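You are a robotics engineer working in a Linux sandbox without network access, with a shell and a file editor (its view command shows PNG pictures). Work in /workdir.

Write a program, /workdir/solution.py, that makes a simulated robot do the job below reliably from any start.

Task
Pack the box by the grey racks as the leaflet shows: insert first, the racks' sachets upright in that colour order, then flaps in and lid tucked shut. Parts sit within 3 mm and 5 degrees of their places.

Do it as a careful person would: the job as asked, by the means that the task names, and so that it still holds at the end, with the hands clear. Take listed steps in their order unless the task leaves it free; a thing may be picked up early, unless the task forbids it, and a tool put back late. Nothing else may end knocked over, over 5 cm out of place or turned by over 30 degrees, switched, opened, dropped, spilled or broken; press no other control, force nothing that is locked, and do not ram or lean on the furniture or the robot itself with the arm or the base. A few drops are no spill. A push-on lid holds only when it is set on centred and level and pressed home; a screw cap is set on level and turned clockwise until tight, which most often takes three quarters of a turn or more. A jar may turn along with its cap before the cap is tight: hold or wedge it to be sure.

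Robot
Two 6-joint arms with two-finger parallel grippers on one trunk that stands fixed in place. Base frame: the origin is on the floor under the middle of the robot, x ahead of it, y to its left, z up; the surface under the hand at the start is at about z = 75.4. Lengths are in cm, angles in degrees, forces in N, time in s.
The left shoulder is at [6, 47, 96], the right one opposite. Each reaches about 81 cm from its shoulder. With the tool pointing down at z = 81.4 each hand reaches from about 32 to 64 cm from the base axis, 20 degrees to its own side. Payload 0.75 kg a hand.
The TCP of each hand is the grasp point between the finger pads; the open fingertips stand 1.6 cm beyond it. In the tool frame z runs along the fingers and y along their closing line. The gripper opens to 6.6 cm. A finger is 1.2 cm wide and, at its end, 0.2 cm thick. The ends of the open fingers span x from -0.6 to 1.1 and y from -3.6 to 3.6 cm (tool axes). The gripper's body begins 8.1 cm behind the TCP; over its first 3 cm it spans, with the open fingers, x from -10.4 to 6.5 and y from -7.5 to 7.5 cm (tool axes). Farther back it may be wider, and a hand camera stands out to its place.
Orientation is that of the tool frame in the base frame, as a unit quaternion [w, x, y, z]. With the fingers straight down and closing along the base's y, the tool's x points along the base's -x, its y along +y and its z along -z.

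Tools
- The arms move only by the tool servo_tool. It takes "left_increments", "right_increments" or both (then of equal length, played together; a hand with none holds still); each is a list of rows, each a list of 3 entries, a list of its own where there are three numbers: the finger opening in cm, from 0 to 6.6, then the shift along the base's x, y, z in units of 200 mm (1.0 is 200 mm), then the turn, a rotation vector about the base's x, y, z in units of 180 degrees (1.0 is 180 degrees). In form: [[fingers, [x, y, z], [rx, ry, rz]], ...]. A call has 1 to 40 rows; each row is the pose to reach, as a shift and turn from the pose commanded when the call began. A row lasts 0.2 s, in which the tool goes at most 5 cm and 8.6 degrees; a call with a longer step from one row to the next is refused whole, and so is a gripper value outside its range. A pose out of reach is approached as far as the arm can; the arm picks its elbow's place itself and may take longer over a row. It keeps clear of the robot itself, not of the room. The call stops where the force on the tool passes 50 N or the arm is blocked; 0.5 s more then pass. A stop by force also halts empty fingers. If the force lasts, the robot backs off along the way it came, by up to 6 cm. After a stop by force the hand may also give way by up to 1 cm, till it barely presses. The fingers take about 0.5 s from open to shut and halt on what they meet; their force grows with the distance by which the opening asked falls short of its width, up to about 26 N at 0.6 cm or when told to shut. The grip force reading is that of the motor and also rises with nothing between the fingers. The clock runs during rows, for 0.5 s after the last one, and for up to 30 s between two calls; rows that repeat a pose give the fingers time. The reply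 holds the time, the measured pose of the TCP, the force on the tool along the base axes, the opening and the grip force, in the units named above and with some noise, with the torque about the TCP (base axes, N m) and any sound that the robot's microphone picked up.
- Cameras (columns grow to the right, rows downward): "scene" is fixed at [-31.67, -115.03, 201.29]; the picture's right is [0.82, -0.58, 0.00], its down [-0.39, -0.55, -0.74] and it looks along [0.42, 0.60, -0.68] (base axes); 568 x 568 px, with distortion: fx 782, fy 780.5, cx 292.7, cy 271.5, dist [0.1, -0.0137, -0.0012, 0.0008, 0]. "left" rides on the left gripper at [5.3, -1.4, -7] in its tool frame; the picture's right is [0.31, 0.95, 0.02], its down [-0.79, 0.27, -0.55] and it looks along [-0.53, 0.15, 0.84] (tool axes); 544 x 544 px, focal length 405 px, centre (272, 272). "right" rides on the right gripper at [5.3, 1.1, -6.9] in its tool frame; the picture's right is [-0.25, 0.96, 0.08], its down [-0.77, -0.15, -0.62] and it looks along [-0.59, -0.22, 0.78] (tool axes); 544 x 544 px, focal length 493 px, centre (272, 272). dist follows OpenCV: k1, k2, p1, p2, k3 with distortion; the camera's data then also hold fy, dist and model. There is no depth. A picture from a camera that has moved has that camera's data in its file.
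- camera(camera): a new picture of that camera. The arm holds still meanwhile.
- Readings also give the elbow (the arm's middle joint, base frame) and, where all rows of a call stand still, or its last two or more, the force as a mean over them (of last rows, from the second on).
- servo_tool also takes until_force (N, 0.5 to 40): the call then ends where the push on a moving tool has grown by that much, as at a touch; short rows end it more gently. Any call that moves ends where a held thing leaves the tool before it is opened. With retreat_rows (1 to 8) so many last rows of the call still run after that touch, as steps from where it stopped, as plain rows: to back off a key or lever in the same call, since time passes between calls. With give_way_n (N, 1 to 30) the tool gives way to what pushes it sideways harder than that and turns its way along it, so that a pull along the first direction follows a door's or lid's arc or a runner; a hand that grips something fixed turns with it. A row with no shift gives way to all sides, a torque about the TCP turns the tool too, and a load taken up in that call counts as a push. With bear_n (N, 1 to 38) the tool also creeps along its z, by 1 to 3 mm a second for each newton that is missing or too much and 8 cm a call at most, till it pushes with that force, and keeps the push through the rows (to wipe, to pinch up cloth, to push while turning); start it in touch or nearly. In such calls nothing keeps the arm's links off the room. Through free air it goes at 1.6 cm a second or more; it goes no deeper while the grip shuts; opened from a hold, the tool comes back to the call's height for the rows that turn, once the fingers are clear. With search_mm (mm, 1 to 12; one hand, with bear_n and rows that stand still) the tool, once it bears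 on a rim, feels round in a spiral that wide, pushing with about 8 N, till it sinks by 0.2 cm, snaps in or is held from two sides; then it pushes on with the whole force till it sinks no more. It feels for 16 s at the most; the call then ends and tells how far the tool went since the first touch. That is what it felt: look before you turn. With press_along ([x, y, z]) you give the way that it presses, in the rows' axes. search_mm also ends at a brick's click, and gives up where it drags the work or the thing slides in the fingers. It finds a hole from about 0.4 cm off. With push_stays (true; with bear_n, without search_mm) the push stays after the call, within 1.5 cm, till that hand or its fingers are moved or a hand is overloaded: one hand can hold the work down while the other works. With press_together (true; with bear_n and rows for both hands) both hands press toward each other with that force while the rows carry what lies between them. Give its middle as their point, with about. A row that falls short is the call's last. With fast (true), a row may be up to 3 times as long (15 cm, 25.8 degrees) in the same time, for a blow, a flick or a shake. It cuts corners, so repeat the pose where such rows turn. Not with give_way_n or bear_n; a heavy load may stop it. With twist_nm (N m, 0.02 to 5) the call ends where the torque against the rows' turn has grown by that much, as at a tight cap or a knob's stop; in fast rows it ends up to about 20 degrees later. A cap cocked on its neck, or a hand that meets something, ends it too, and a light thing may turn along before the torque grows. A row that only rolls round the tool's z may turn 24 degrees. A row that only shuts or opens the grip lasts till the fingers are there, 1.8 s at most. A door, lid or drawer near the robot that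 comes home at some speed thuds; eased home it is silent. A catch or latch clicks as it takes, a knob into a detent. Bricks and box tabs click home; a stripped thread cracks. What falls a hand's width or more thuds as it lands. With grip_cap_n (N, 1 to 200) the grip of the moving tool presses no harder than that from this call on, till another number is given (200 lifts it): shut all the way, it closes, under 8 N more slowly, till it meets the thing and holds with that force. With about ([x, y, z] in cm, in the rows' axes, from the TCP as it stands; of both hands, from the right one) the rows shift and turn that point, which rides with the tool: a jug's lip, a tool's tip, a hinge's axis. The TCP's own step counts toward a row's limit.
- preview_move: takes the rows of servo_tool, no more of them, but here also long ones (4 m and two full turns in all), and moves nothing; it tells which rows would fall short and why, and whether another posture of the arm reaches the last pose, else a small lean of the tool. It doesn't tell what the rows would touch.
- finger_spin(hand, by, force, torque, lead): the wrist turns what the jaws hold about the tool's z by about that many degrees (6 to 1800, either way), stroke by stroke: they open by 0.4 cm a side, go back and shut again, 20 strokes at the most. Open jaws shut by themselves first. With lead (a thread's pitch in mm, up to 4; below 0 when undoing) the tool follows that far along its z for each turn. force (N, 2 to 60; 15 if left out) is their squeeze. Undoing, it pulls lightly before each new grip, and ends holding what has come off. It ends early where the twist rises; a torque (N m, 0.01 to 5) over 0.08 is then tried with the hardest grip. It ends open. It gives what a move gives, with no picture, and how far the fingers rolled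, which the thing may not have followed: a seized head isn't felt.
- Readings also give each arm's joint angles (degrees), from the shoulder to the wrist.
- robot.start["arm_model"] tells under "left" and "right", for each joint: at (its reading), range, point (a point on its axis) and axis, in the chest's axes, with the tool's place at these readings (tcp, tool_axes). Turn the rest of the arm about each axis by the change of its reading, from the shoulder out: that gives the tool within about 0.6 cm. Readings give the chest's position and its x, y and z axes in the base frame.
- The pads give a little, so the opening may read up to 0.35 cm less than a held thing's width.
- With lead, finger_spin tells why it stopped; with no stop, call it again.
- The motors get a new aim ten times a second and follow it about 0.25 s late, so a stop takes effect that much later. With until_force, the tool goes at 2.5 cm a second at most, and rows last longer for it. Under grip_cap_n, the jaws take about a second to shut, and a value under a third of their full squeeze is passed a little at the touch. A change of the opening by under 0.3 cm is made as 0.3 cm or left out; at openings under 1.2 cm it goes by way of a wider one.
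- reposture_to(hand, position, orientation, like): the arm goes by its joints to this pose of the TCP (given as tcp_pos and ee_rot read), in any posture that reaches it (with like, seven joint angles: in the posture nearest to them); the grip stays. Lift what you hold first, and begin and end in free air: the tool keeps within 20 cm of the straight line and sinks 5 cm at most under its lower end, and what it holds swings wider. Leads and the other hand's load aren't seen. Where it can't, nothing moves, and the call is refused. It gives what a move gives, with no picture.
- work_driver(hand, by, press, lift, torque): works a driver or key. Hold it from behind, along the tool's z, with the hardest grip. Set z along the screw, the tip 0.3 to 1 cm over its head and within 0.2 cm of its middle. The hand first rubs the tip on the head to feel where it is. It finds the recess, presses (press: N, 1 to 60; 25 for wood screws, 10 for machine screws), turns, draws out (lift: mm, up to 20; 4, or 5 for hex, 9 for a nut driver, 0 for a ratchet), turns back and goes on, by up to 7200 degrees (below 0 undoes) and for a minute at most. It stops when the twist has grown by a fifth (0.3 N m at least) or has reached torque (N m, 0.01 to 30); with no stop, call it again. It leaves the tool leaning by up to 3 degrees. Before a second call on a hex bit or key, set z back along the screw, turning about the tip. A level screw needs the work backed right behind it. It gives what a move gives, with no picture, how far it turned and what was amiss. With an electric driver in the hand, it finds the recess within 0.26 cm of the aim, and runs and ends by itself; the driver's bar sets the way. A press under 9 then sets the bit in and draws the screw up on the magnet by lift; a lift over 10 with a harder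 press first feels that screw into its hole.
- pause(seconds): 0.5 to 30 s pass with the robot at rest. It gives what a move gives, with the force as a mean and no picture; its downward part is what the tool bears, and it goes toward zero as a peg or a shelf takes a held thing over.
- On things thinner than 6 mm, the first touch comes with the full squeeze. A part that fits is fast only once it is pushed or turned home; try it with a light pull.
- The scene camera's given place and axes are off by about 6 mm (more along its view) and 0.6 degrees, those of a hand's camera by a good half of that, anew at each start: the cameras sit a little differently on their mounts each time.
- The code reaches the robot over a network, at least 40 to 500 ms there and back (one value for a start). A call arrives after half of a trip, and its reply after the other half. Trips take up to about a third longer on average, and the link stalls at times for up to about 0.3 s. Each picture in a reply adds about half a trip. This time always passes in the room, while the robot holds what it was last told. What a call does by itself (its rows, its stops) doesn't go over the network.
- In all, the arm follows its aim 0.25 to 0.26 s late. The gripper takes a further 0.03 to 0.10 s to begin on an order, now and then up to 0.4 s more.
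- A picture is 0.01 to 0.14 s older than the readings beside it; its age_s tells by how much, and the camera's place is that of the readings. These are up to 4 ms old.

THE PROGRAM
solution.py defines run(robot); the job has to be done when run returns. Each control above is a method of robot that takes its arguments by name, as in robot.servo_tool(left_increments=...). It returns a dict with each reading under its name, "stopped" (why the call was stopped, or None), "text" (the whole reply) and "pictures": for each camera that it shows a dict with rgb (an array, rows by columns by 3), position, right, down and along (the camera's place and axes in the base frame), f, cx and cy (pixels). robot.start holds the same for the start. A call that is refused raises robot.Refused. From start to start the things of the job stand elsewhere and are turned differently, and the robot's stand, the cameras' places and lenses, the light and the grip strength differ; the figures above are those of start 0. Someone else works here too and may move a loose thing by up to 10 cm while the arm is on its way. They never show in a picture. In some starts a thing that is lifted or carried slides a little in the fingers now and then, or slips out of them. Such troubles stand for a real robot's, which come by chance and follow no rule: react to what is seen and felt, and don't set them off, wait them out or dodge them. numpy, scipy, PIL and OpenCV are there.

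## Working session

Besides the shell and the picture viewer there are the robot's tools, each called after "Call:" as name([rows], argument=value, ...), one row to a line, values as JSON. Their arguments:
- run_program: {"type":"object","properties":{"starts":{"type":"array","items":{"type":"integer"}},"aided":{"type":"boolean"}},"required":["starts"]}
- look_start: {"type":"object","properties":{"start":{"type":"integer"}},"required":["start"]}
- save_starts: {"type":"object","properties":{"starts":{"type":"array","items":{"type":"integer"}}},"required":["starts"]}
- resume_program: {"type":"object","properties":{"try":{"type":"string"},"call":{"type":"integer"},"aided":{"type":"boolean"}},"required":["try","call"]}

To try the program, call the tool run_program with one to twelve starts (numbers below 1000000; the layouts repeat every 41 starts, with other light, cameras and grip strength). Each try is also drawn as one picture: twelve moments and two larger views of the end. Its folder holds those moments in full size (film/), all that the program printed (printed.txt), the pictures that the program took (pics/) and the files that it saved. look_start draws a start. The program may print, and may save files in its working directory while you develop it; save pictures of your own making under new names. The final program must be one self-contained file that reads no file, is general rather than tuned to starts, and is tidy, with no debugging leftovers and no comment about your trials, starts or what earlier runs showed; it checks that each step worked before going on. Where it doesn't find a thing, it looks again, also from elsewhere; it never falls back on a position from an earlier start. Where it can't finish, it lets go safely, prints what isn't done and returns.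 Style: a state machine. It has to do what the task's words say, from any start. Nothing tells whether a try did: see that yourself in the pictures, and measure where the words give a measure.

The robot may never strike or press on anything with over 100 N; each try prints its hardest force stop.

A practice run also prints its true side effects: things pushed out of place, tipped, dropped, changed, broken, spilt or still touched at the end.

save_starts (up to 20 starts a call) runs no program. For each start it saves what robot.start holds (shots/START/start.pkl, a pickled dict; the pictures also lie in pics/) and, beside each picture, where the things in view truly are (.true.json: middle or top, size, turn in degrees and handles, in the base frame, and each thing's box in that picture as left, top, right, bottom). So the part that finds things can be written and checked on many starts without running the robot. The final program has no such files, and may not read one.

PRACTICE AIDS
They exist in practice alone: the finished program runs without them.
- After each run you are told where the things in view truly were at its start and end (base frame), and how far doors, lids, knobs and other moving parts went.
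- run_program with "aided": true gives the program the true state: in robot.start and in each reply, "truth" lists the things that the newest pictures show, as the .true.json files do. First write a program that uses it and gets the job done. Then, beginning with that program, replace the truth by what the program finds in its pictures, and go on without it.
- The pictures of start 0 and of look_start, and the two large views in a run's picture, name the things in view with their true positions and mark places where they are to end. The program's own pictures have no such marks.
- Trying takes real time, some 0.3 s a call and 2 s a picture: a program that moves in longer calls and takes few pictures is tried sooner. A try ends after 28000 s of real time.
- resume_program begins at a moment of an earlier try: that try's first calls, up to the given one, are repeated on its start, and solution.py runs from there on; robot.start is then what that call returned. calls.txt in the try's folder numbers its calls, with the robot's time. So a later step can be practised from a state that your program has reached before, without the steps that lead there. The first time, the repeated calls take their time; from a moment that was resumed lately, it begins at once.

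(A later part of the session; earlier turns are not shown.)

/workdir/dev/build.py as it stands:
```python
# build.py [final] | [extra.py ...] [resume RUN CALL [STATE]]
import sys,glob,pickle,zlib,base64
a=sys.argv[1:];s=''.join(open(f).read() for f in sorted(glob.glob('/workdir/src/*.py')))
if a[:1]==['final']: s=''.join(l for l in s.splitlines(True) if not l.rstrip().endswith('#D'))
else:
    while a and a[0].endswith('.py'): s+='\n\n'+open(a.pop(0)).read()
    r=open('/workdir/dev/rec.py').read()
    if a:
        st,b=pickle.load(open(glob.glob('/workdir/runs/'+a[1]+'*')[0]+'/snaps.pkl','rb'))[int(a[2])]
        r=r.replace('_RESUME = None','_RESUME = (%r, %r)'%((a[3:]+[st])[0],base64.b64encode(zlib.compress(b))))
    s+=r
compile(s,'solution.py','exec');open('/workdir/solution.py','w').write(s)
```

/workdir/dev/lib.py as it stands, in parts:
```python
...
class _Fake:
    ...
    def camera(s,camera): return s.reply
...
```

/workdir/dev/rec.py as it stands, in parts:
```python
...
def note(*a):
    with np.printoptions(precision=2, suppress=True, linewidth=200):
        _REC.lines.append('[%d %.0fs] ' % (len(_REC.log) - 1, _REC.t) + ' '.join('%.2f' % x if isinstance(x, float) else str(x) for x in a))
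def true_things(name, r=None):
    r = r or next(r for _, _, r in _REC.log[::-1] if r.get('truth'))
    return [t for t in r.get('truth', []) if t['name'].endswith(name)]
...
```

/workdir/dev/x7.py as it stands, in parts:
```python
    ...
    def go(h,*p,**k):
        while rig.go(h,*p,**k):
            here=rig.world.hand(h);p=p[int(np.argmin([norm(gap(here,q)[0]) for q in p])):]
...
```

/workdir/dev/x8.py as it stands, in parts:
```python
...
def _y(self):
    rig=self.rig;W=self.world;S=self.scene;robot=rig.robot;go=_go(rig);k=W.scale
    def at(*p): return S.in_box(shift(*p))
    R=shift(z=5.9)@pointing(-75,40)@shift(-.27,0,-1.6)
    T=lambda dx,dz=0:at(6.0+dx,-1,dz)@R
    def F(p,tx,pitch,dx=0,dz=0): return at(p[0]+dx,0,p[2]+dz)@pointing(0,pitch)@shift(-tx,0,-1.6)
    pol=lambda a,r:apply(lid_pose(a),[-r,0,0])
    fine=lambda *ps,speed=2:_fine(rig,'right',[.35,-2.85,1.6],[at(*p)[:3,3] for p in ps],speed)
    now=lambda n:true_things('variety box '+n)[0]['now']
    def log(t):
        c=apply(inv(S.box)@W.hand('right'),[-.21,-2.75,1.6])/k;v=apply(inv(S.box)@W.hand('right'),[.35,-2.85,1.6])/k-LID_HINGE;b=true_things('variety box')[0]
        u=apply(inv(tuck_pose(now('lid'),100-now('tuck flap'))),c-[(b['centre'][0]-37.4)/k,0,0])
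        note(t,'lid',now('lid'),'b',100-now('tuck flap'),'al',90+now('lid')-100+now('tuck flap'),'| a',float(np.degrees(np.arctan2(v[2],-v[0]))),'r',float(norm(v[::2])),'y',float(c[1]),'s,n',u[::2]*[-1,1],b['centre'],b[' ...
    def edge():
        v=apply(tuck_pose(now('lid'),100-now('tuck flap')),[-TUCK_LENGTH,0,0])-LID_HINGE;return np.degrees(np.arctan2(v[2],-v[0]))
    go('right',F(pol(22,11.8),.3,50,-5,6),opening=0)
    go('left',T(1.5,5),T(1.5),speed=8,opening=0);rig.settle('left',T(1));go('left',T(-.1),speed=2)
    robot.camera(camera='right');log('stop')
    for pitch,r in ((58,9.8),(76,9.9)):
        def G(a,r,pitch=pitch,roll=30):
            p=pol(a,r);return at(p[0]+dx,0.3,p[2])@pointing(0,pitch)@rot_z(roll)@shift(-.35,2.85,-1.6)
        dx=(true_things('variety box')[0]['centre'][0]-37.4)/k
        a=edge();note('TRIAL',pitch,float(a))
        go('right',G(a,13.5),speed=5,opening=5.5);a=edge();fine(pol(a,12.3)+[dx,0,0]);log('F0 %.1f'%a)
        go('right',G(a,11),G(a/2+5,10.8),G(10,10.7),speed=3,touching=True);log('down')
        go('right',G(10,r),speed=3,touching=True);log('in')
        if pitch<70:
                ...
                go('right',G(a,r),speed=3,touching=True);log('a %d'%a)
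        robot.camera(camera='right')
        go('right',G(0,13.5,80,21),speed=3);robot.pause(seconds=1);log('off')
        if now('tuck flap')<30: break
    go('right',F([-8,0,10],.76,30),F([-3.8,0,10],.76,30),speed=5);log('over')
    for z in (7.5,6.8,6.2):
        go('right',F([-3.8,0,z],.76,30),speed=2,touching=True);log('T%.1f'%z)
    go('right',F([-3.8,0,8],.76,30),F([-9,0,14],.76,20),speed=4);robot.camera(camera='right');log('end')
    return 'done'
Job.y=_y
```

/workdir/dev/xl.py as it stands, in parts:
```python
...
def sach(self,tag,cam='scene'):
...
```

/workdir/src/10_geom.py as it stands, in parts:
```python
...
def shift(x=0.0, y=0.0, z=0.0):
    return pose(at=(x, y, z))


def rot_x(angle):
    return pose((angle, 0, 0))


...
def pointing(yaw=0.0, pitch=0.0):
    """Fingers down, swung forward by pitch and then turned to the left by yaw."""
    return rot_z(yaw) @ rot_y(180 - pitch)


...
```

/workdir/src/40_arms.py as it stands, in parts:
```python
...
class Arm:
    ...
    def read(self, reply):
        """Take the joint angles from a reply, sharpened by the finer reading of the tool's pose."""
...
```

```bash
cd /workdir && python3 - <<'EOF'
s=open('dev/x8.py').read()
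s=s.replace("[-.21,-2.75,1.6]","[-.21,-3.3,1.6]").replace("[.35,-2.85,1.6]","[-.21,-3.3,1.6]")
a=s.index("    for pitch,r in");b=s.index("    return 'done'")
s=s[:a]+'''    for pitch,r in ((20,9.7),(24,9.5)):
        def G(a,r,roll=31,h=.7):
            p=pol(a,r);return at(p[0]+dx,-.5,p[2]-h)@rot_x(roll)@pointing(-15,pitch)@shift(.21,3.3,-1.6)
        dx=(true_things('variety box')[0]['centre'][0]-37.4)/k
        a=edge();note('TRIAL',pitch,float(a))
        go('right',G(a+10,15),G(a,13.5),speed=5,opening=6.6);a=edge();log('F0 %.1f'%a)
        go('right',G(a,10.6),speed=3,touching=True);log('in')
        go('right',G(a/2+3,10),G(6,r),speed=3,touching=True);log('down')
        go('right',G(0,r,h=.4),speed=3,touching=True);log('rim');robot.camera(camera='right')
        for roll in (22,14,8,2,-3):
            go('right',G(0,r+.3,roll,h=.1),speed=3,touching=True);log('roll %d'%roll)
        robot.camera(camera='right')
        go('right',G(5,10.5,0,0),G(10,14,0,0),speed=3);robot.pause(seconds=1);log('off')
        if now('tuck flap')<30: break
    go('right',G(25,18,0,0),speed=6);robot.camera(camera='right');log('end');sach(self,'s')
'''+s[b:]
open('dev/x8.py','w').write(s)
EOF
python3 dev/build.py dev/xl.py dev/x7.py dev/x8.py resume 019 30 y
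```

```text
(no output)
```

Call:
resume_program(try="019_start25", call=394, aided=true)

```text
start 25: the program ran to its end; ended at 667 s after 36 calls; force stops 0; side effects: vb box lid is still touched; picture: runs/034_start25/film.png
truly, at the start (base frame, cm): variety box middle [40.2, 0.7, 79.0], turned -93.0 degrees; slotted insert middle [50.6, 18.2, 77.1], turned -110.0 degrees; orange sachet middle [37.3, -18.9, 79.5]; orange sachet middle [33.7, 15.9, 79.5]; lemon sachet middle [38.1, -24.9, 79.5]; lemon sachet middle [33.1, 18.9, 79.5]; apple sachet middle [34.4, 13.0, 79.5]; apple sachet middle [31.7, 24.8, 79.5]; berry sachet middle [37.2, -15.8, 79.5]; berry sachet middle [37.2, -12.8, 79.5]; grape sachet middle [37.3, -21.9, 79.5]; grape sachet middle [32.4, 21.9, 79.5]; variety box left dust flap middle [40.9, 8.1, 83.3], turned to 118.0 degrees (shut 0.0, open 150.0); variety box right dust flap middle [40.0, -6.6, 83.3], turned to 118.0 degrees (shut 0.0, open 150.0); variety box tuck flap middle [49.3, 0.2, 92.3], turned to 62.0 degrees (shut 10.0, open 80.0); variety box lid middle [47.4, 0.3, 87.0], turned to 115.0 degrees (shut 0.0, open 115.0)
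truly, at the end (base frame, cm): variety box middle [40.2, -0.7, 79.0], turned -92.0 degrees; slotted insert middle [40.1, -0.6, 77.3], turned -92.0 degrees; orange sachet middle [40.3, 3.5, 79.0]; orange sachet middle [40.2, 4.9, 79.0]; lemon sachet middle [40.1, 1.1, 79.0]; lemon sachet middle [40.4, 2.4, 79.0]; apple sachet middle [40.4, -1.1, 79.0]; apple sachet middle [40.0, 0.1, 79.0]; berry sachet middle [40.1, -3.5, 79.0]; berry sachet middle [40.5, -2.3, 79.0]; grape sachet middle [39.8, -6.0, 79.0]; grape sachet middle [40.4, -4.9, 79.0]; variety box lid middle [40.5, -0.7, 83.7], turned to 15.4 degrees (shut 0.0, open 115.0); variety box left dust flap middle [40.7, 4.9, 82.3], turned to 5.7 degrees (shut 0.0, open 150.0); variety box right dust flap middle [40.3, -6.3, 82.3], turned to 5.7 degrees (shut 0.0, open 150.0); variety box tuck flap middle [34.9, -0.5, 84.7], turned to 64.4 degrees (shut 10.0, open 80.0)
truly, parts that move: variety box left dust flap turns from 0 (shut) to 150 (open) degrees: 118 at the start, 1 to 118 on the way, 5.7 at the end; variety box right dust flap turns from 0 (shut) to 150 (open) degrees: 118 at the start, 1 to 118 on the way, 5.7 at the end; variety box tuck flap turns from 10 (shut) to 80 (open) degrees: 62 at the start, 26.9 to 80 on the way, 64.4 at the end; variety box lid turns from 0 (shut) to 115 (open) degrees: 115 at the start, 0.3 to 115 on the way, 15.4 at the end
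```

```bash
cd /workdir && cat runs/034_start25/notes.txt | cut -c1-150
```

```text
[0 0s] == y
[7 618s] stop lid 27.90 b 38.00 al 79.90 | a 34.78 r 18.84 y -3.52 s,n [5.34 7.03] [37.4, -0.2, 79.0] -88.00 0 [ 6.11 -0.98  6.23] [  1.23 -51.18  -0.
[7 618s] TRIAL 20 22.10
[8 623s] F0 22.2 lid 28.00 b 38.00 al 80.00 | a 17.94 r 13.39 y -0.51 s,n [3.82 0.01] [37.4, -0.2, 79.0] -88.00 0 [ 6.1  -0.98  6.23] [-27.86 -15.11  
[9 625s] in lid 30.20 b 50.10 al 70.10 | a 17.63 r 10.90 y -0.25 s,n [ 2.22 -1.13] [37.5, -0.2, 79.0] -89.00 0 [ 6.21 -0.89  6.24] [-27.96 -14.81  19.
[10 627s] down lid 21.30 b 72.00 al 39.30 | a 5.31 r 10.25 y -0.10 s,n [ 2.84 -0.86] [37.8, -0.1, 79.0] -88.00 0 [ 6.57 -0.63  6.21] [-28.24 -15.18  1
[11 629s] rim lid 17.70 b 73.10 al 34.60 | a 1.16 r 10.24 y -0.12 s,n [ 2.92 -0.85] [37.8, -0.1, 79.0] -88.00 0 [ 6.63 -0.59  6.21] [-27.98 -15.06  18
[13 631s] roll 22 lid 12.40 b 55.30 al 47.10 | a -0.52 r 10.64 y -0.29 s,n [ 2.52 -0.77] [38.0, -0.2, 79.3] -88.00 3 [ 6.75 -0.59  6.53] [-18.97 -16.0
[14 632s] roll 14 lid 4.30 b 22.50 al 71.80 | a -1.86 r 11.00 y -0.47 s,n [ 1.84 -0.57] [38.1, -0.2, 79.6] -87.00 5 [ 7.   -0.46  6.67] [-10.67 -16.83
[15 634s] roll 8 lid 1.00 b 20.00 al 71.00 | a -1.45 r 10.87 y -0.42 s,n [1.68 0.1 ] [38.3, -0.3, 80.1] -88.00 9 [ 7.17 -0.45  7.1 ] [ -5.46 -17.99  1
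[16 636s] TEXT ['heard: thud']
[16 636s] roll 2 lid 0.40 b 20.00 al 70.40 | a -0.25 r 10.84 y -0.34 s,n [1.64 0.46] [38.4, -0.4, 80.5] -89.00 13 [ 7.27 -0.49  7.52] [  0.25 -19.04  
[17 638s] roll -3 lid 0.30 b 20.00 al 70.30 | a 2.00 r 10.83 y -0.32 s,n [1.47 0.87] [38.4, -0.5, 80.6] -89.00 14 [ 7.29 -0.53  7.61] [  4.65 -19.69  
[20 642s] off lid 18.50 b 40.30 al 68.20 | a 10.06 r 13.79 y -0.59 s,n [4.72 1.01] [38.2, -1.1, 79.0] -90.00 0 [ 6.36 -1.21  7.65] [  2.75 -19.98  14.
[20 642s] TRIAL 24 12.38
[21 645s] F0 12.4 lid 18.50 b 40.30 al 68.20 | a 10.38 r 12.84 y -0.47 s,n [3.87 0.56] [38.2, -1.1, 79.0] -90.00 0 [ 6.35 -1.21  7.65] [-27.13 -19.16 
[22 648s] in lid 18.70 b 44.50 al 64.20 | a 9.56 r 10.28 y -0.21 s,n [ 2.14 -0.69] [38.5, -1.0, 79.0] -91.00 0 [ 6.62 -0.99  7.63] [-27.45 -18.76  20.
[23 650s] down lid 14.50 b 45.30 al 59.20 | a 4.84 r 9.73 y 0.29 s,n [ 2.16 -0.72] [39.0, -0.8, 79.0] -93.00 0 [ 7.05 -0.65  7.61] [-27.97 -18.85  19.
[24 651s] rim lid 10.80 b 44.50 al 56.30 | a 0.60 r 9.60 y 0.34 s,n [ 2.21 -0.69] [39.2, -0.7, 79.0] -93.00 0 [ 7.04 -0.66  7.61] [-28.22 -19.16  18.7
[26 653s] roll 22 lid 17.10 b 41.10 al 66.00 | a 0.93 r 9.68 y -0.12 s,n [ 2.79 -1.86] [39.2, -0.7, 79.0] -93.00 0 [ 6.99 -0.7   7.62] [-18.61 -20.57 
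[27 655s] roll 14 lid 10.50 b 34.20 al 66.30 | a -0.22 r 9.55 y -0.29 s,n [ 2.32 -1.05] [39.5, -0.7, 79.0] -93.00 0 [ 6.85 -0.81  7.6 ] [-10.68 -21.61
[28 657s] roll 8 lid 4.70 b 32.70 al 62.00 | a -2.14 r 9.06 y -0.69 s,n [ 2.03 -0.25] [40.1, -0.8, 79.0] -92.00 0 [ 6.37 -1.19  7.63] [ -4.62 -22.36  
[29 658s] roll 2 lid 0.90 b 35.90 al 55.00 | a -2.04 r 8.82 y -0.68 s,n [1.51 0.48] [40.2, -0.7, 79.0] -92.00 0 [ 6.37 -1.19  7.63] [  1.28 -23.27  15
[30 660s] roll -3 lid 0.80 b 34.10 al 56.70 | a 0.79 r 8.85 y -0.57 s,n [1.3  0.83] [40.2, -0.7, 79.0] -92.00 0 [ 6.37 -1.19  7.63] [  5.56 -24.32  14
[33 664s] off lid 15.40 b 35.60 al 69.80 | a 10.06 r 13.12 y -0.52 s,n [5.75 1.68] [40.2, -0.7, 79.0] -92.00 0 [ 6.37 -1.19  7.63] [  3.17 -23.34  14.
[35 666s] end lid 15.40 b 35.60 al 69.80 | a 25.78 r 17.44 y -0.40 s,n [6.54 7.61] [40.2, -0.7, 79.0] -92.00 0 [ 6.37 -1.19  7.63] [  3.25 -23.7   14.
[36 666s] s (-0.20 0.01 -8) (-0.05 -0.14 -11) (0.09 0.00 -4) (-0.16 -0.07 -6) (-0.23 0.17 6) (0.21 0.23 7) (0.36 0.27 8) (-0.00 0.30 6) (0.35 0.15 5) 
[36 666s] == done
[36 666s] real 185.62 cpu 0.54
```

```bash
cd /workdir && ls src dev runs | head -100 && wc -l src/* && cat src/10_geom.py src/20_shapes.py
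```

```text
dev:
an1.py
an2.py
boxfit.py
build.py
fing.py
kin0.py
lib.py
mont.py
ov.py
plantest.py
probe_lib.py
rec.py
show.py
truth.py
vis0.py
x1.py
x2.py
x3.py
x4.py
x5.py
x6.py
x7.py
x8.py
xl.py

runs:
002_start1
004_start1
005_start1
006_start0
006_start25
006_start8
007_start16
007_start21
007_start36
008_start25
009_start25
010_start25
011_start0
011_start12
011_start14
011_start15
011_start26
011_start28
011_start29
011_start3
011_start36
011_start4
012_start25
013_start25
014_start25
015_start25
016_start25
017_start25
018_start25
019_start25
020_start25
021_start25
022_start25
023_start25
024_start25
025_start25
026_start25
027_start25
028_start25
029_start25
030_start25
031_start25
032_start25
033_start25
034_start25

src:
10_geom.py
20_shapes.py
30_vision.py
40_arms.py
50_plan.py
60_scene.py
70_job.py
   91 src/10_geom.py
  152 src/20_shapes.py
  280 src/30_vision.py
  295 src/40_arms.py
  146 src/50_plan.py
  252 src/60_scene.py
  269 src/70_job.py
 1485 total
import itertools
from dataclasses import dataclass
from functools import cached_property

import cv2
import numpy as np
from scipy.optimize import linear_sum_assignment
from scipy.spatial.transform import Rotation

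HANDS = ("left", "right")
SIDE = {"left": 1, "right": -1}
OTHER = {"left": "right", "right": "left"}


# ---------------------------------------------------------------- geometry
# A pose is a 4 x 4 matrix. Lengths are in cm and angles in degrees.

def pose(turn=(0, 0, 0), at=(0, 0, 0)):
    """The pose with this rotation vector and this origin."""
    T = np.eye(4)
    T[:3, :3] = cv2.Rodrigues(np.radians(np.asarray(turn, float)))[0]
    T[:3, 3] = at
    return T


def shift(x=0.0, y=0.0, z=0.0):
    return pose(at=(x, y, z))


def rot_x(angle):
    return pose((angle, 0, 0))


def rot_y(angle):
    return pose((0, angle, 0))


def rot_z(angle):
    return pose((0, 0, angle))


def inv(T):
    return np.linalg.inv(T)


def apply(T, points):
    return np.asarray(points, float) @ T[:3, :3].T + T[:3, 3]


def turn_of(T):
    return Rotation.from_matrix(T[:3, :3]).as_rotvec(degrees=True)


def yaw_of(T):
    """The heading of a pose, taken from its y axis so that pitch doesn't matter."""
    return np.degrees(np.arctan2(-T[0, 1], T[1, 1]))


def wrap(angle, period=360):
    return (angle + period / 2) % period - period / 2


def norm(v):
    return np.linalg.norm(v, axis=-1)


def unit(v):
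    return v / (norm(v)[..., None] + 1e-12)


def moved(T, by=(0, 0, 0), turn=(0, 0, 0)):
    """T shifted along the base axes and turned about its own origin."""
    out = pose(turn) @ T
    out[:3, 3] = T[:3, 3] + by
    return out


def gap(A, B):
    """The shift and the turn (base axes) that lead from A to B."""
    return B[:3, 3] - A[:3, 3], turn_of(B @ inv(A))


def pointing(yaw=0.0, pitch=0.0):
    """Fingers down, swung forward by pitch and then turned to the left by yaw."""
    return rot_z(yaw) @ rot_y(180 - pitch)


def read_pose(reply, hand):
    w, x, y, z = reply[hand + "_ee_rot"]
    return pose(Rotation.from_quat([x, y, z, w]).as_rotvec(degrees=True), reply[hand + "_tcp_pos"])


# ---------------------------------------------------------------- the things' shapes
# Sizes are nominal: the common scale of box, insert, racks and sachets is measured.
# Box axes: origin in the middle of its foot, x toward the lid's hinge, y to the left.

BOX_X, BOX_Y, BOX_Z = 5.2, 6.98, 6.6
LID_HINGE = np.array([5.21, 0.0, 6.75])
LID_LENGTH, TUCK_LENGTH, FLAP_LENGTH = 10.17, 1.93, 2.5
LID_OPEN, TUCK_OPEN, FLAP_OPEN = 115.0, 37.0, 118.0
RIB_PITCH, RIB_X, RIB_TOP = 1.268, 2.2, 2.7
INSERT_X, INSERT_Y = 4.88, 6.69
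SACHET_X, SACHET_HEIGHT = 4.62, 5.9
RACK_FLOOR, RACK_PITCH, SEAT_FLOOR = 0.82, 3.09, 0.2
HUES = {"red": 1, "orange": 23, "yellow": 48, "green": 105, "purple": -78}
LEAFLET_Y, LEAFLET_TOP, LEAFLET_LEAN = 21.2, 30.6, 15.0
LEAFLET_CELL, LEAFLET_ROWS = 10.3, (27.5, 18.5, 9.55)


class Shape:
    """Straight edges to look for, and the parallelograms that may hide them."""

    def __init__(self, edges, faces=(), step=0.4):
        edges = np.asarray(edges, float)
        span = edges[:, 1] - edges[:, 0]
        counts = np.maximum(1, np.rint(norm(span) / step)).astype(int)
        self.edge = np.repeat(np.arange(len(edges)), counts)
        part = np.concatenate([(np.arange(n) + 0.5) / n for n in counts])
        self.points = edges[self.edge, 0] + part[:, None] * span[self.edge]
        self.along = unit(span)[self.edge]
        faces = np.asarray(faces, float).reshape(-1, 3, 3)
        u, v = faces[:, 1] - faces[:, 0], faces[:, 2] - faces[:, 0]
        self.corners = faces[:, 0]
        self.to_face = np.linalg.inv(np.stack([u, v, unit(np.cross(u, v))], 2))

    def hides(self, points, eye):
        a = np.einsum("fij,nfj->nfi", self.to_face, points[:, None] - self.corners)
        b = np.einsum("fij,fj->fi", self.to_face, eye - self.corners)
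        beyond = (a[..., 2] * b[:, 2] < 0) & (np.abs(a[..., 2]) > 0.07)
        hit = a[..., :2] + a[..., 2:] / (a[..., 2:] - b[:, 2:] + 1e-12) * (b[:, :2] - a[..., :2])
        return (beyond & ((hit > 0) & (hit < 1)).all(-1)).any(1)


def both_sides(items):
    items = np.asarray(items, float)
    return list(items) + list(items * [1, -1, 1])


def lid_pose(angle):
    """Axes of the lid in the box: origin on the hinge, the lid lying along -x."""
    return pose((0, angle, 0), LID_HINGE)


def tuck_pose(angle, bend):
    """Axes of the tuck flap in the box: origin on its crease, the flap lying along -x."""
    return lid_pose(angle) @ pose((0, -bend, 0), (-LID_LENGTH, 0, 0))


def flap_parts(side, angle):
    y = side * (BOX_Y - FLAP_LENGTH * np.cos(np.radians(angle)))
    z = BOX_Z + FLAP_LENGTH * np.sin(np.radians(angle))
    a, b, c, d = [-4.32, side * BOX_Y, 6.55], [-3.85, y, z], [4.52, y, z], [4.92, side * BOX_Y, 6.55]
    return [[a, b], [b, c], [c, d]], [[a, d, [a[0], y, z]]]


def lid_parts(angle, bend):
    hinge = LID_HINGE + [0, 6.88, 0]
    crease, tip, far = apply(tuck_pose(angle, bend), [[0, 6.9, 0], [-TUCK_LENGTH, 5.8, 0], [-TUCK_LENGTH, 6.9, 0]])
    flip = np.array([1, -1, 1])
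    return (both_sides([[hinge, crease]]) + [[crease, crease * flip], [tip, tip * flip]],
            [[hinge, hinge * flip, crease], [crease, crease * flip, far]])


BOX_WALLS = [np.multiply(wall, [BOX_X * side, BOX_Y * side, BOX_Z]) for side in (1, -1)
             for wall in ([[1, -1, 0], [1, 1, 0], [1, -1, 1]], [[-1, 1, 0], [1, 1, 0], [-1, 1, 1]])]


def box_shape(empty=False, lid=(LID_OPEN, TUCK_OPEN), flaps=(FLAP_OPEN, FLAP_OPEN)):
    """The box; a lid or flaps given as None are left out."""
    x, y, z = BOX_X, BOX_Y, BOX_Z
    edges = [[[-5.12, -y, z], [-5.12, y, z]], [[x, -y, 6.7], [x, y, 6.7]], [[-x, -y, 0], [-x, y, 0]]]
    edges += both_sides([[[-x, y, 6.55], [x, y, 6.55]], [[-x, y, 0], [-5.12, y, z]], [[x, y, 0], [x, y, z]],
                         [[-x, y + 0.08, 0.05], [x, y + 0.08, 0.05]]])
    faces = list(BOX_WALLS)
    if empty:
        edges += [[[x, -y, 0.1], [x, y, 0.1]]] + both_sides([[[-x, y - 0.08, 0.15], [x, y - 0.08, 0.15]]])
    parts = [flap_parts(side, angle) for side, angle in zip((1, -1), flaps or ())]
    for more_edges, more_faces in parts + ([lid_parts(*lid)] if lid else []):
        edges += more_edges
        faces += more_faces
    return Shape(edges, faces)


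def insert_shape(in_box=False):
    edges, faces = [], []
    for y, s in itertools.product(RIB_PITCH * np.arange(-5, 6), (1, -1)):
        top, flank, x = y + s * 0.11, y + s * 0.275, RIB_X
        edges += [[[-x, top, RIB_TOP], [x, top, RIB_TOP]], [[-x, flank, 2.39], [x, flank, 2.39]]]
        edges += [[[end, flank, 0.3], [end, flank, 2.39]] for end in (x, -x)]
        faces += [[[-x - 0.02, flank, 0], [x + 0.02, flank, 0], [-x - 0.02, flank, 2.39]],
                  [[-x, flank, 2.39], [x, flank, 2.39], [-x, top, RIB_TOP]]]
    for x in (INSERT_X, -INSERT_X):
        edges += [[[x, -INSERT_Y, 0.05], [x, INSERT_Y, 0.05]]]
        edges += both_sides([[[x, INSERT_Y, 0.05], [np.sign(x) * RIB_X, INSERT_Y, 0.05]]])
    return Shape(edges, faces + (BOX_WALLS if in_box else []), 0.5)


def on_leaflet(points):
    """Points on the leaflet's face, given as (to the left, up), in the axes of its foot."""
    return apply(rot_y(LEAFLET_LEAN), np.insert(np.asarray(points, float), 0, 0, axis=-1))


def leaflet_shape():
    edges = [[[left, 0.8], [left, LEAFLET_ROWS[0]]] for left in LEAFLET_CELL * np.arange(-1, 2)]
    edges += [[[left, 0], [left, LEAFLET_TOP]] for left in (LEAFLET_Y, -LEAFLET_Y)]
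    edges += [[[20.5, up], [-20.5, up]] for up in (0, LEAFLET_TOP) + LEAFLET_ROWS]
    return Shape(on_leaflet(edges), step=0.8)


def rack_seat(slot):
    """A sachet's pose in its rack. A sachet's origin is the middle of its top edge."""
    return shift(0, (2 - slot) * RACK_PITCH, RACK_FLOOR + SACHET_HEIGHT)


def box_seat(slot):
    return shift(0, (4.5 - slot) * RIB_PITCH, SEAT_FLOOR + SACHET_HEIGHT)


def finger_shape(opening):
    """The fingers' outline in tool axes, running so that the finger is always on the same side."""
    edges = np.array([[[1.203, 1.189, -0.6], [0.757, 0.231, 1.6]],
                      [[0.757, 0, 1.6], [-0.211, 0, 1.6]],
                      [[-0.211, 0, 1.6], [-1.502, 0.357, -2.0]]]) + [0, opening / 2, 0]
    return Shape(list(edges) + list(edges[:, ::-1] * [1, -1, 1]), step=0.15)


# Two convex pieces of a finger, from its gripping face outward (tool axes).
FINGER_PIECES = (
    [[0.76, 0, 1.6], [0.76, 0.23, 1.6], [-0.21, 0, 1.6], [1.85, 0.1, -3.7], [1.85, 2.55, -3.7], [-2.1, 0.5, -3.7]],
    [[1.9, 0.2, -3.4], [1.9, 3.2, -3.4], [-2.1, 0.5, -3.7], [2.4, 0.4, -6.5], [2.4, 3.6, -6.5], [-3.3, 0.85, -7.0]],
)

EMPTY_BOX = box_shape(empty=True)
OPEN_BOX = box_shape()
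BOX_BODY = box_shape(lid=None, flaps=None)
INSERT = insert_shape()
RIBS = insert_shape(in_box=True)

LEAFLET = leaflet_shape()

# Where the repeating edges of insert and leaflet would go on, had they been counted wrongly.
PAST_INSERT = Shape(both_sides([[[-RIB_X, y, RIB_TOP], [RIB_X, y, RIB_TOP]] for y in 6 * RIB_PITCH + np.array([-0.1, 0.2])]))
PAST_LEAFLET = Shape(both_sides(on_leaflet([[[23, up], [30, up]] for up in (0,) + LEAFLET_ROWS])), step=1.5)
```

```bash
cd /workdir && cat src/40_arms.py
```

```text
# ---------------------------------------------------------------- the robot

class Trouble(Exception):
    """A step did not work."""


class Arm:
    """One arm's kinematics, its readings and the play that friction gives its joints."""

    JOINTS = [0, 1, 3, 4, 5, 6]

    def __init__(self, start, hand):
        model = start["arm_model"][hand]
        chest = pose(Rotation.from_matrix(np.transpose(start["chest axes"])).as_rotvec(degrees=True),
                     start["chest position"])
        self.hand = hand
        self.home = np.array(model["at"])[self.JOINTS]
        self.range = np.array(model["range"])[self.JOINTS]
        self.points = apply(chest, model["point"])[self.JOINTS]
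        self.axes = unit(np.array(model["axis"])[self.JOINTS] @ chest[:3, :3].T)
        self.tool = chest @ pose(Rotation.from_matrix(np.transpose(model["tool_axes"])).as_rotvec(degrees=True),
                                 model["tcp"])
        self.shoulder, elbow, wrist = self.points[[1, 2, 4]]
        self.span = norm(elbow - self.shoulder) + norm(wrist - elbow)
        self.wrist = apply(inv(self.tool), wrist)
        self.lead = np.zeros(6)
        self.opening = float(np.clip(start[hand + "_gripper_width"], 0, 6.6))
        self.mount = None
        self.read(start)

    def read(self, reply):
        """Take the joint angles from a reply, sharpened by the finer reading of the tool's pose."""
        joints = np.array(reply[self.hand + "_joint angles"])[self.JOINTS]
        T, J = self.forward(joints, slopes=True)
        weights = np.array([50, 50, 50, 8, 8, 8])
        A = np.vstack([J * weights[:, None], 20 * np.eye(6)])
        b = np.r_[np.concatenate(gap(T, read_pose(reply, self.hand))) * weights, np.zeros(6)]
        self.joints = joints + np.linalg.lstsq(A, b, rcond=None)[0]
        self.width = reply[self.hand + "_gripper_width"]
        self.reading = read_pose(reply, self.hand)

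    def forward(self, joints, slopes=False):
        T, axes, points = np.eye(4), [], []
        for axis, point, angle in zip(self.axes, self.points, joints - self.home):
            axes.append(T[:3, :3] @ axis)
            points.append(apply(T, point))
            link = pose(axis * angle)
            link[:3, 3] = point - link[:3, :3] @ point
            T = T @ link
        T = T @ self.tool
        if not slopes:
            return T
        return T, np.hstack([np.radians(np.cross(axes, T[:3, 3] - points)), axes]).T

    def inverse(self, goal, joints):
        """The joint angles near the given ones that reach the goal, or None."""
        weights = np.array([1, 1, 1, 0.3, 0.3, 0.3])
        for _ in range(40):
            T, J = self.forward(joints, slopes=True)
            error, J = np.concatenate(gap(T, goal)) * weights, J * weights[:, None]
            if norm(error) < 0.003:
                return joints
            step = np.linalg.solve(J.T @ J + 1e-5 * np.eye(6), J.T @ error)
            joints = np.clip(joints + step * min(1, 15 / np.abs(step).max()), self.range[:, 0] + 3, self.range[:, 1] - 3)
        return None

    def slack_in_reach(self, T):
        """How much farther the wrist could be from the shoulder."""
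        return self.span - norm(apply(T, self.wrist) - self.shoulder)

    def play(self, T):
        """How far each joint's aim must lead before it moves; the shoulder's grows with its load."""
        out = norm((apply(T, self.wrist) - self.shoulder)[:2])
        return np.array([0.07, max(0.4, 0.0235 * out), 0.42, 0.3, 0.22, 0.05])

    def aims(self, path):
        """Aims that lead each joint through the path of joint angles in spite of its play."""
        at, lead, aims = self.joints, self.lead, []
        for joints in path:
            step = joints - at
            goes = (np.abs(step) > 0.08) | (step * lead > 1e-4)
            lead = np.where(goes, np.sign(step) * self.play(self.forward(joints)), lead)
            if not aims and np.abs(lead - self.lead).max() > 0.5:
                aims.append(at + lead)
            at = np.where(goes, joints, at)
            aims.append(at + lead)
        return aims, lead


class World:
    """A Kalman filter over the arms' errors, the table's height, the scale and the things' places."""

    WOBBLE = np.array([0.07, 0.07, 0.05, 0.2, 0.2, 0.2])
    THINGS = ("box", "insert")

    def __init__(self, arms):
        self.arms = arms
        priors = {"table": ([75.2], [1.0]), "scale": ([1.0], [0.025])}
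        for hand in HANDS:
            priors[hand, "joints"] = np.zeros(6), [0.6, 1.0, 1.2, 1.5, 2.5, 3.5]
            priors[hand, "base"] = np.zeros(3), [0.3, 0.3, 0.3]
            priors[hand, "wobble"] = np.zeros(6), self.WOBBLE
        for name in self.THINGS:
            priors[name] = np.zeros(3), [1, 1, 1]
        ends = np.cumsum([len(mean) for mean, _ in priors.values()])
        self.part = {key: slice(end - len(priors[key][0]), end) for key, end in zip(priors, ends)}
        self.x = np.concatenate([mean for mean, _ in priors.values()])
        self.P = spread(*np.concatenate([sigma for _, sigma in priors.values()]))

    @property
    def scale(self):
        return self.x[self.part["scale"]][0]

    @property
    def table(self):
        return self.x[self.part["table"]][0]

    def thing(self, name, x=None):
        x = self.x if x is None else x
        px, py, yaw = x[self.part[name]]
        return pose((0, 0, yaw), (px, py, x[self.part["table"]][0]))

    def hand(self, hand, joints=None, x=None):
        """The true pose of a hand's tool."""
        x, arm = self.x if x is None else x, self.arms[hand]
        T = arm.forward((arm.joints if joints is None else joints) + x[self.part[hand, "joints"]])
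        wobble = x[self.part[hand, "wobble"]]
        return moved(T, x[self.part[hand, "base"]] + wobble[:3], wobble[3:])

    def joints_for(self, hand, T, near):
        """The joint readings at which a hand is truly at T, or None."""
        offsets, base, wobble = (self.x[self.part[hand, key]] for key in ("joints", "base", "wobble"))
        joints = self.arms[hand].inverse(moved(T, -base - wobble[:3], -wobble[3:]), near + offsets)
        return None if joints is None else joints - offsets

    def camera(self, picture, x=None):
        return self.hand(picture.hand, picture.joints, x) @ self.arms[picture.hand].mount

    def view(self, picture, T, x=None):
        """The pose T in a picture's camera axes, in nominal lengths."""
        x = self.x if x is None else x
        seen = inv(self.camera(picture, x)) @ T
        seen[:3, 3] /= x[self.part["scale"]][0]
        return seen

    def unview(self, picture, seen):
        T = seen.copy()
        T[:3, 3] *= self.scale
        return self.camera(picture) @ T

    def fade(self, key, keep, sigmas):
        part = self.part[key]
        self.P[part, :] *= keep
        self.P[:, part] *= keep
        self.P[part, part] += spread(*sigmas)

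    def hand_went(self, hand, distance):
        keep = np.exp(-distance / 25)
        self.x[self.part[hand, "wobble"]] *= keep
        self.fade((hand, "wobble"), keep, self.WOBBLE * np.sqrt(1 - keep ** 2))

    def put(self, name, T, doubt):
        """Take a thing to be about at T, whatever was known of it."""
        self.x[self.part[name]] = T[0, 3], T[1, 3], yaw_of(T)
        self.fade(name, 0, (doubt, doubt, 5 * doubt))

    def loosen(self, name, doubt):
        self.fade(name, 1, (doubt, doubt, 5 * doubt))

    def expect(self, name, picture):
        """A thing's expected pose in a picture, its slopes by the state and its covariance."""
        expected = self.view(picture, self.thing(name))
        A = np.zeros((6, len(self.x)))
        for key in ("table", "scale", name, *((picture.hand, k) for k in ("joints", "base", "wobble"))):
            for i in range(len(self.x))[self.part[key]]:
                x = self.x.copy()
                x[i] += 1e-3
                A[:, i] = difference(expected, self.view(picture, self.thing(name, x), x)) / 1e-3
        return expected, A, A @ self.P @ A.T + spread(0.03, 0.03, 0.04, 0.2, 0.2, 0.1)

    def measure(self, name, picture, shape, least=0.6, widths=(8, 5, 3, 2, 1.2), start=None):
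        """Fit a thing in a picture and learn from it if the fit is good. Gives the fit, or None."""
        expected, A, cov = self.expect(name, picture)
        fit = fit_shape(picture, shape, expected, cov, widths, start)
        if fit.support < least or fit.change @ np.linalg.solve(cov, fit.change) > 60:
            return None
        gain = self.P @ A.T @ np.linalg.inv(cov)
        self.x += gain @ fit.change
        self.P -= gain @ (cov - fit.cov) @ gain.T
        self.P = (self.P + self.P.T) / 2
        return fit


class Rig:
    """Moves the hands to true poses and takes their pictures."""

    def __init__(self, robot):
        self.robot = robot
        self.arms = {hand: Arm(robot.start, hand) for hand in HANDS}
        self.world = World(self.arms)

    def look(self, hand):
        arm = self.arms[hand]
        raw = self.robot.camera(camera=hand)["pictures"][hand]
        picture = Picture(raw, hand, arm.joints)
        if arm.mount is None:
            axes = Rotation.from_matrix(np.column_stack([raw["right"], raw["down"], raw["along"]]))
            given = inv(arm.reading) @ pose(axes.as_rotvec(degrees=True), raw["position"])
            arm.mount = camera_on_hand(picture, given, arm.width)
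            if arm.mount is None:
                raise Trouble(f"the {hand} camera doesn't show its fingers")
        for piece in FINGER_PIECES:
            for corners in both_sides([np.add(piece, [0, arm.width / 2, 0])]):
                picture.cover(apply(inv(arm.mount), corners))
        return picture

    def path(self, hand, poses, speed):
        """Joint angles, one set a row, along straight lines through the poses; None if out of reach."""
        here, joints, path = self.world.hand(hand), self.arms[hand].joints, []
        for goal in poses:
            by, turn = gap(here, goal)
            rows = int(np.ceil(max(norm(by) / (0.2 * speed), norm(turn) / min(7.0, 0.6 * speed + 1), 1e-6)))
            for part in np.arange(1, rows + 1) / rows:
                joints = self.world.joints_for(hand, moved(here, part * by, part * turn), joints)
                if joints is None:
                    return None
                path.append(joints)
            here = goal
        return path

    def go(self, hand, *poses, **how):
        return self.go_both({hand: poses}, **how)

    def go_both(self, routes, speed=16.0, opening=None, rest=1, touching=False, **options):
        """Take each hand through its poses. Gives the reason if the robot stopped early."""
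        aimed, leads, before = {}, {}, {}
        for hand, poses in routes.items():
            arm, path = self.arms[hand], self.path(hand, poses, speed)
            if path is None:
                raise Trouble(f"a place is out of the {hand} hand's reach")
            aims, leads[hand] = arm.aims(path)
            aimed[hand] = self.within_row_limits(arm, [arm.joints + arm.lead] + aims)
            before[hand] = arm.joints
            arm.opening = arm.opening if opening is None else float(opening)
        length = max(len(aims) for aims in aimed.values()) + rest
        stopped = None
        for first in range(0, length - 1, 40):
            rows = {}
            for hand, aims in aimed.items():
                arm = self.arms[hand]
                base, *goals = [arm.forward(aims[min(i, len(aims) - 1)]) for i in range(first, min(first + 41, length))]
                rows[hand + "_increments"] = [[arm.opening, (by / 20).tolist(), (turn / 180).tolist()]
                                              for by, turn in (gap(base, goal) for goal in goals)]
            reply = self.robot.servo_tool(**rows, **options)
            for arm in self.arms.values():
                arm.read(reply)
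            stopped = reply["stopped"]
            if stopped:
                break
        for hand, aims in aimed.items():
            arm = self.arms[hand]
            behind, play = aims[-1] - arm.joints, arm.play(arm.reading)
            went = np.abs(arm.joints - before[hand])
            if stopped:
                arm.lead = np.zeros(6)
            elif touching:
                arm.lead = behind
            else:
                slid = (went > 0.15) & (behind * leads[hand] > 0) | (np.ptp(aims, axis=0) > 2 * play + 1)
                arm.lead = np.where(slid, leads[hand], behind).clip(-play, play)
            self.world.hand_went(hand, went.max())
        return stopped

    @staticmethod
    def within_row_limits(arm, aims):
        out = aims[:1]
        for a, b in zip(aims, aims[1:]):
            by, turn = gap(arm.forward(a), arm.forward(b))
            out += list(np.linspace(a, b, int(max(norm(by) / 4.6, norm(turn) / 8.0)) + 2)[1:])
        return out

    def settle(self, hand, goal, within=0.08, height=0.15):
        """Correct a hand until it stands at the goal. Gives what is left of the way."""
        for tries_left in (3, 2, 1, 0):
            by, turn = gap(self.world.hand(hand), goal)
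            if not tries_left or norm(by[:2]) < within and abs(by[2]) < height and norm(turn) < 10 * within:
                return by
            self.go(hand, goal, speed=5, rest=0)

    def grip(self, hand, opening, **options):
        """Work the fingers with the arm at rest. Gives the opening that they reach."""
        self.go(hand, opening=opening, rest=3, touching=True, **options)
        return self.arms[hand].width
```

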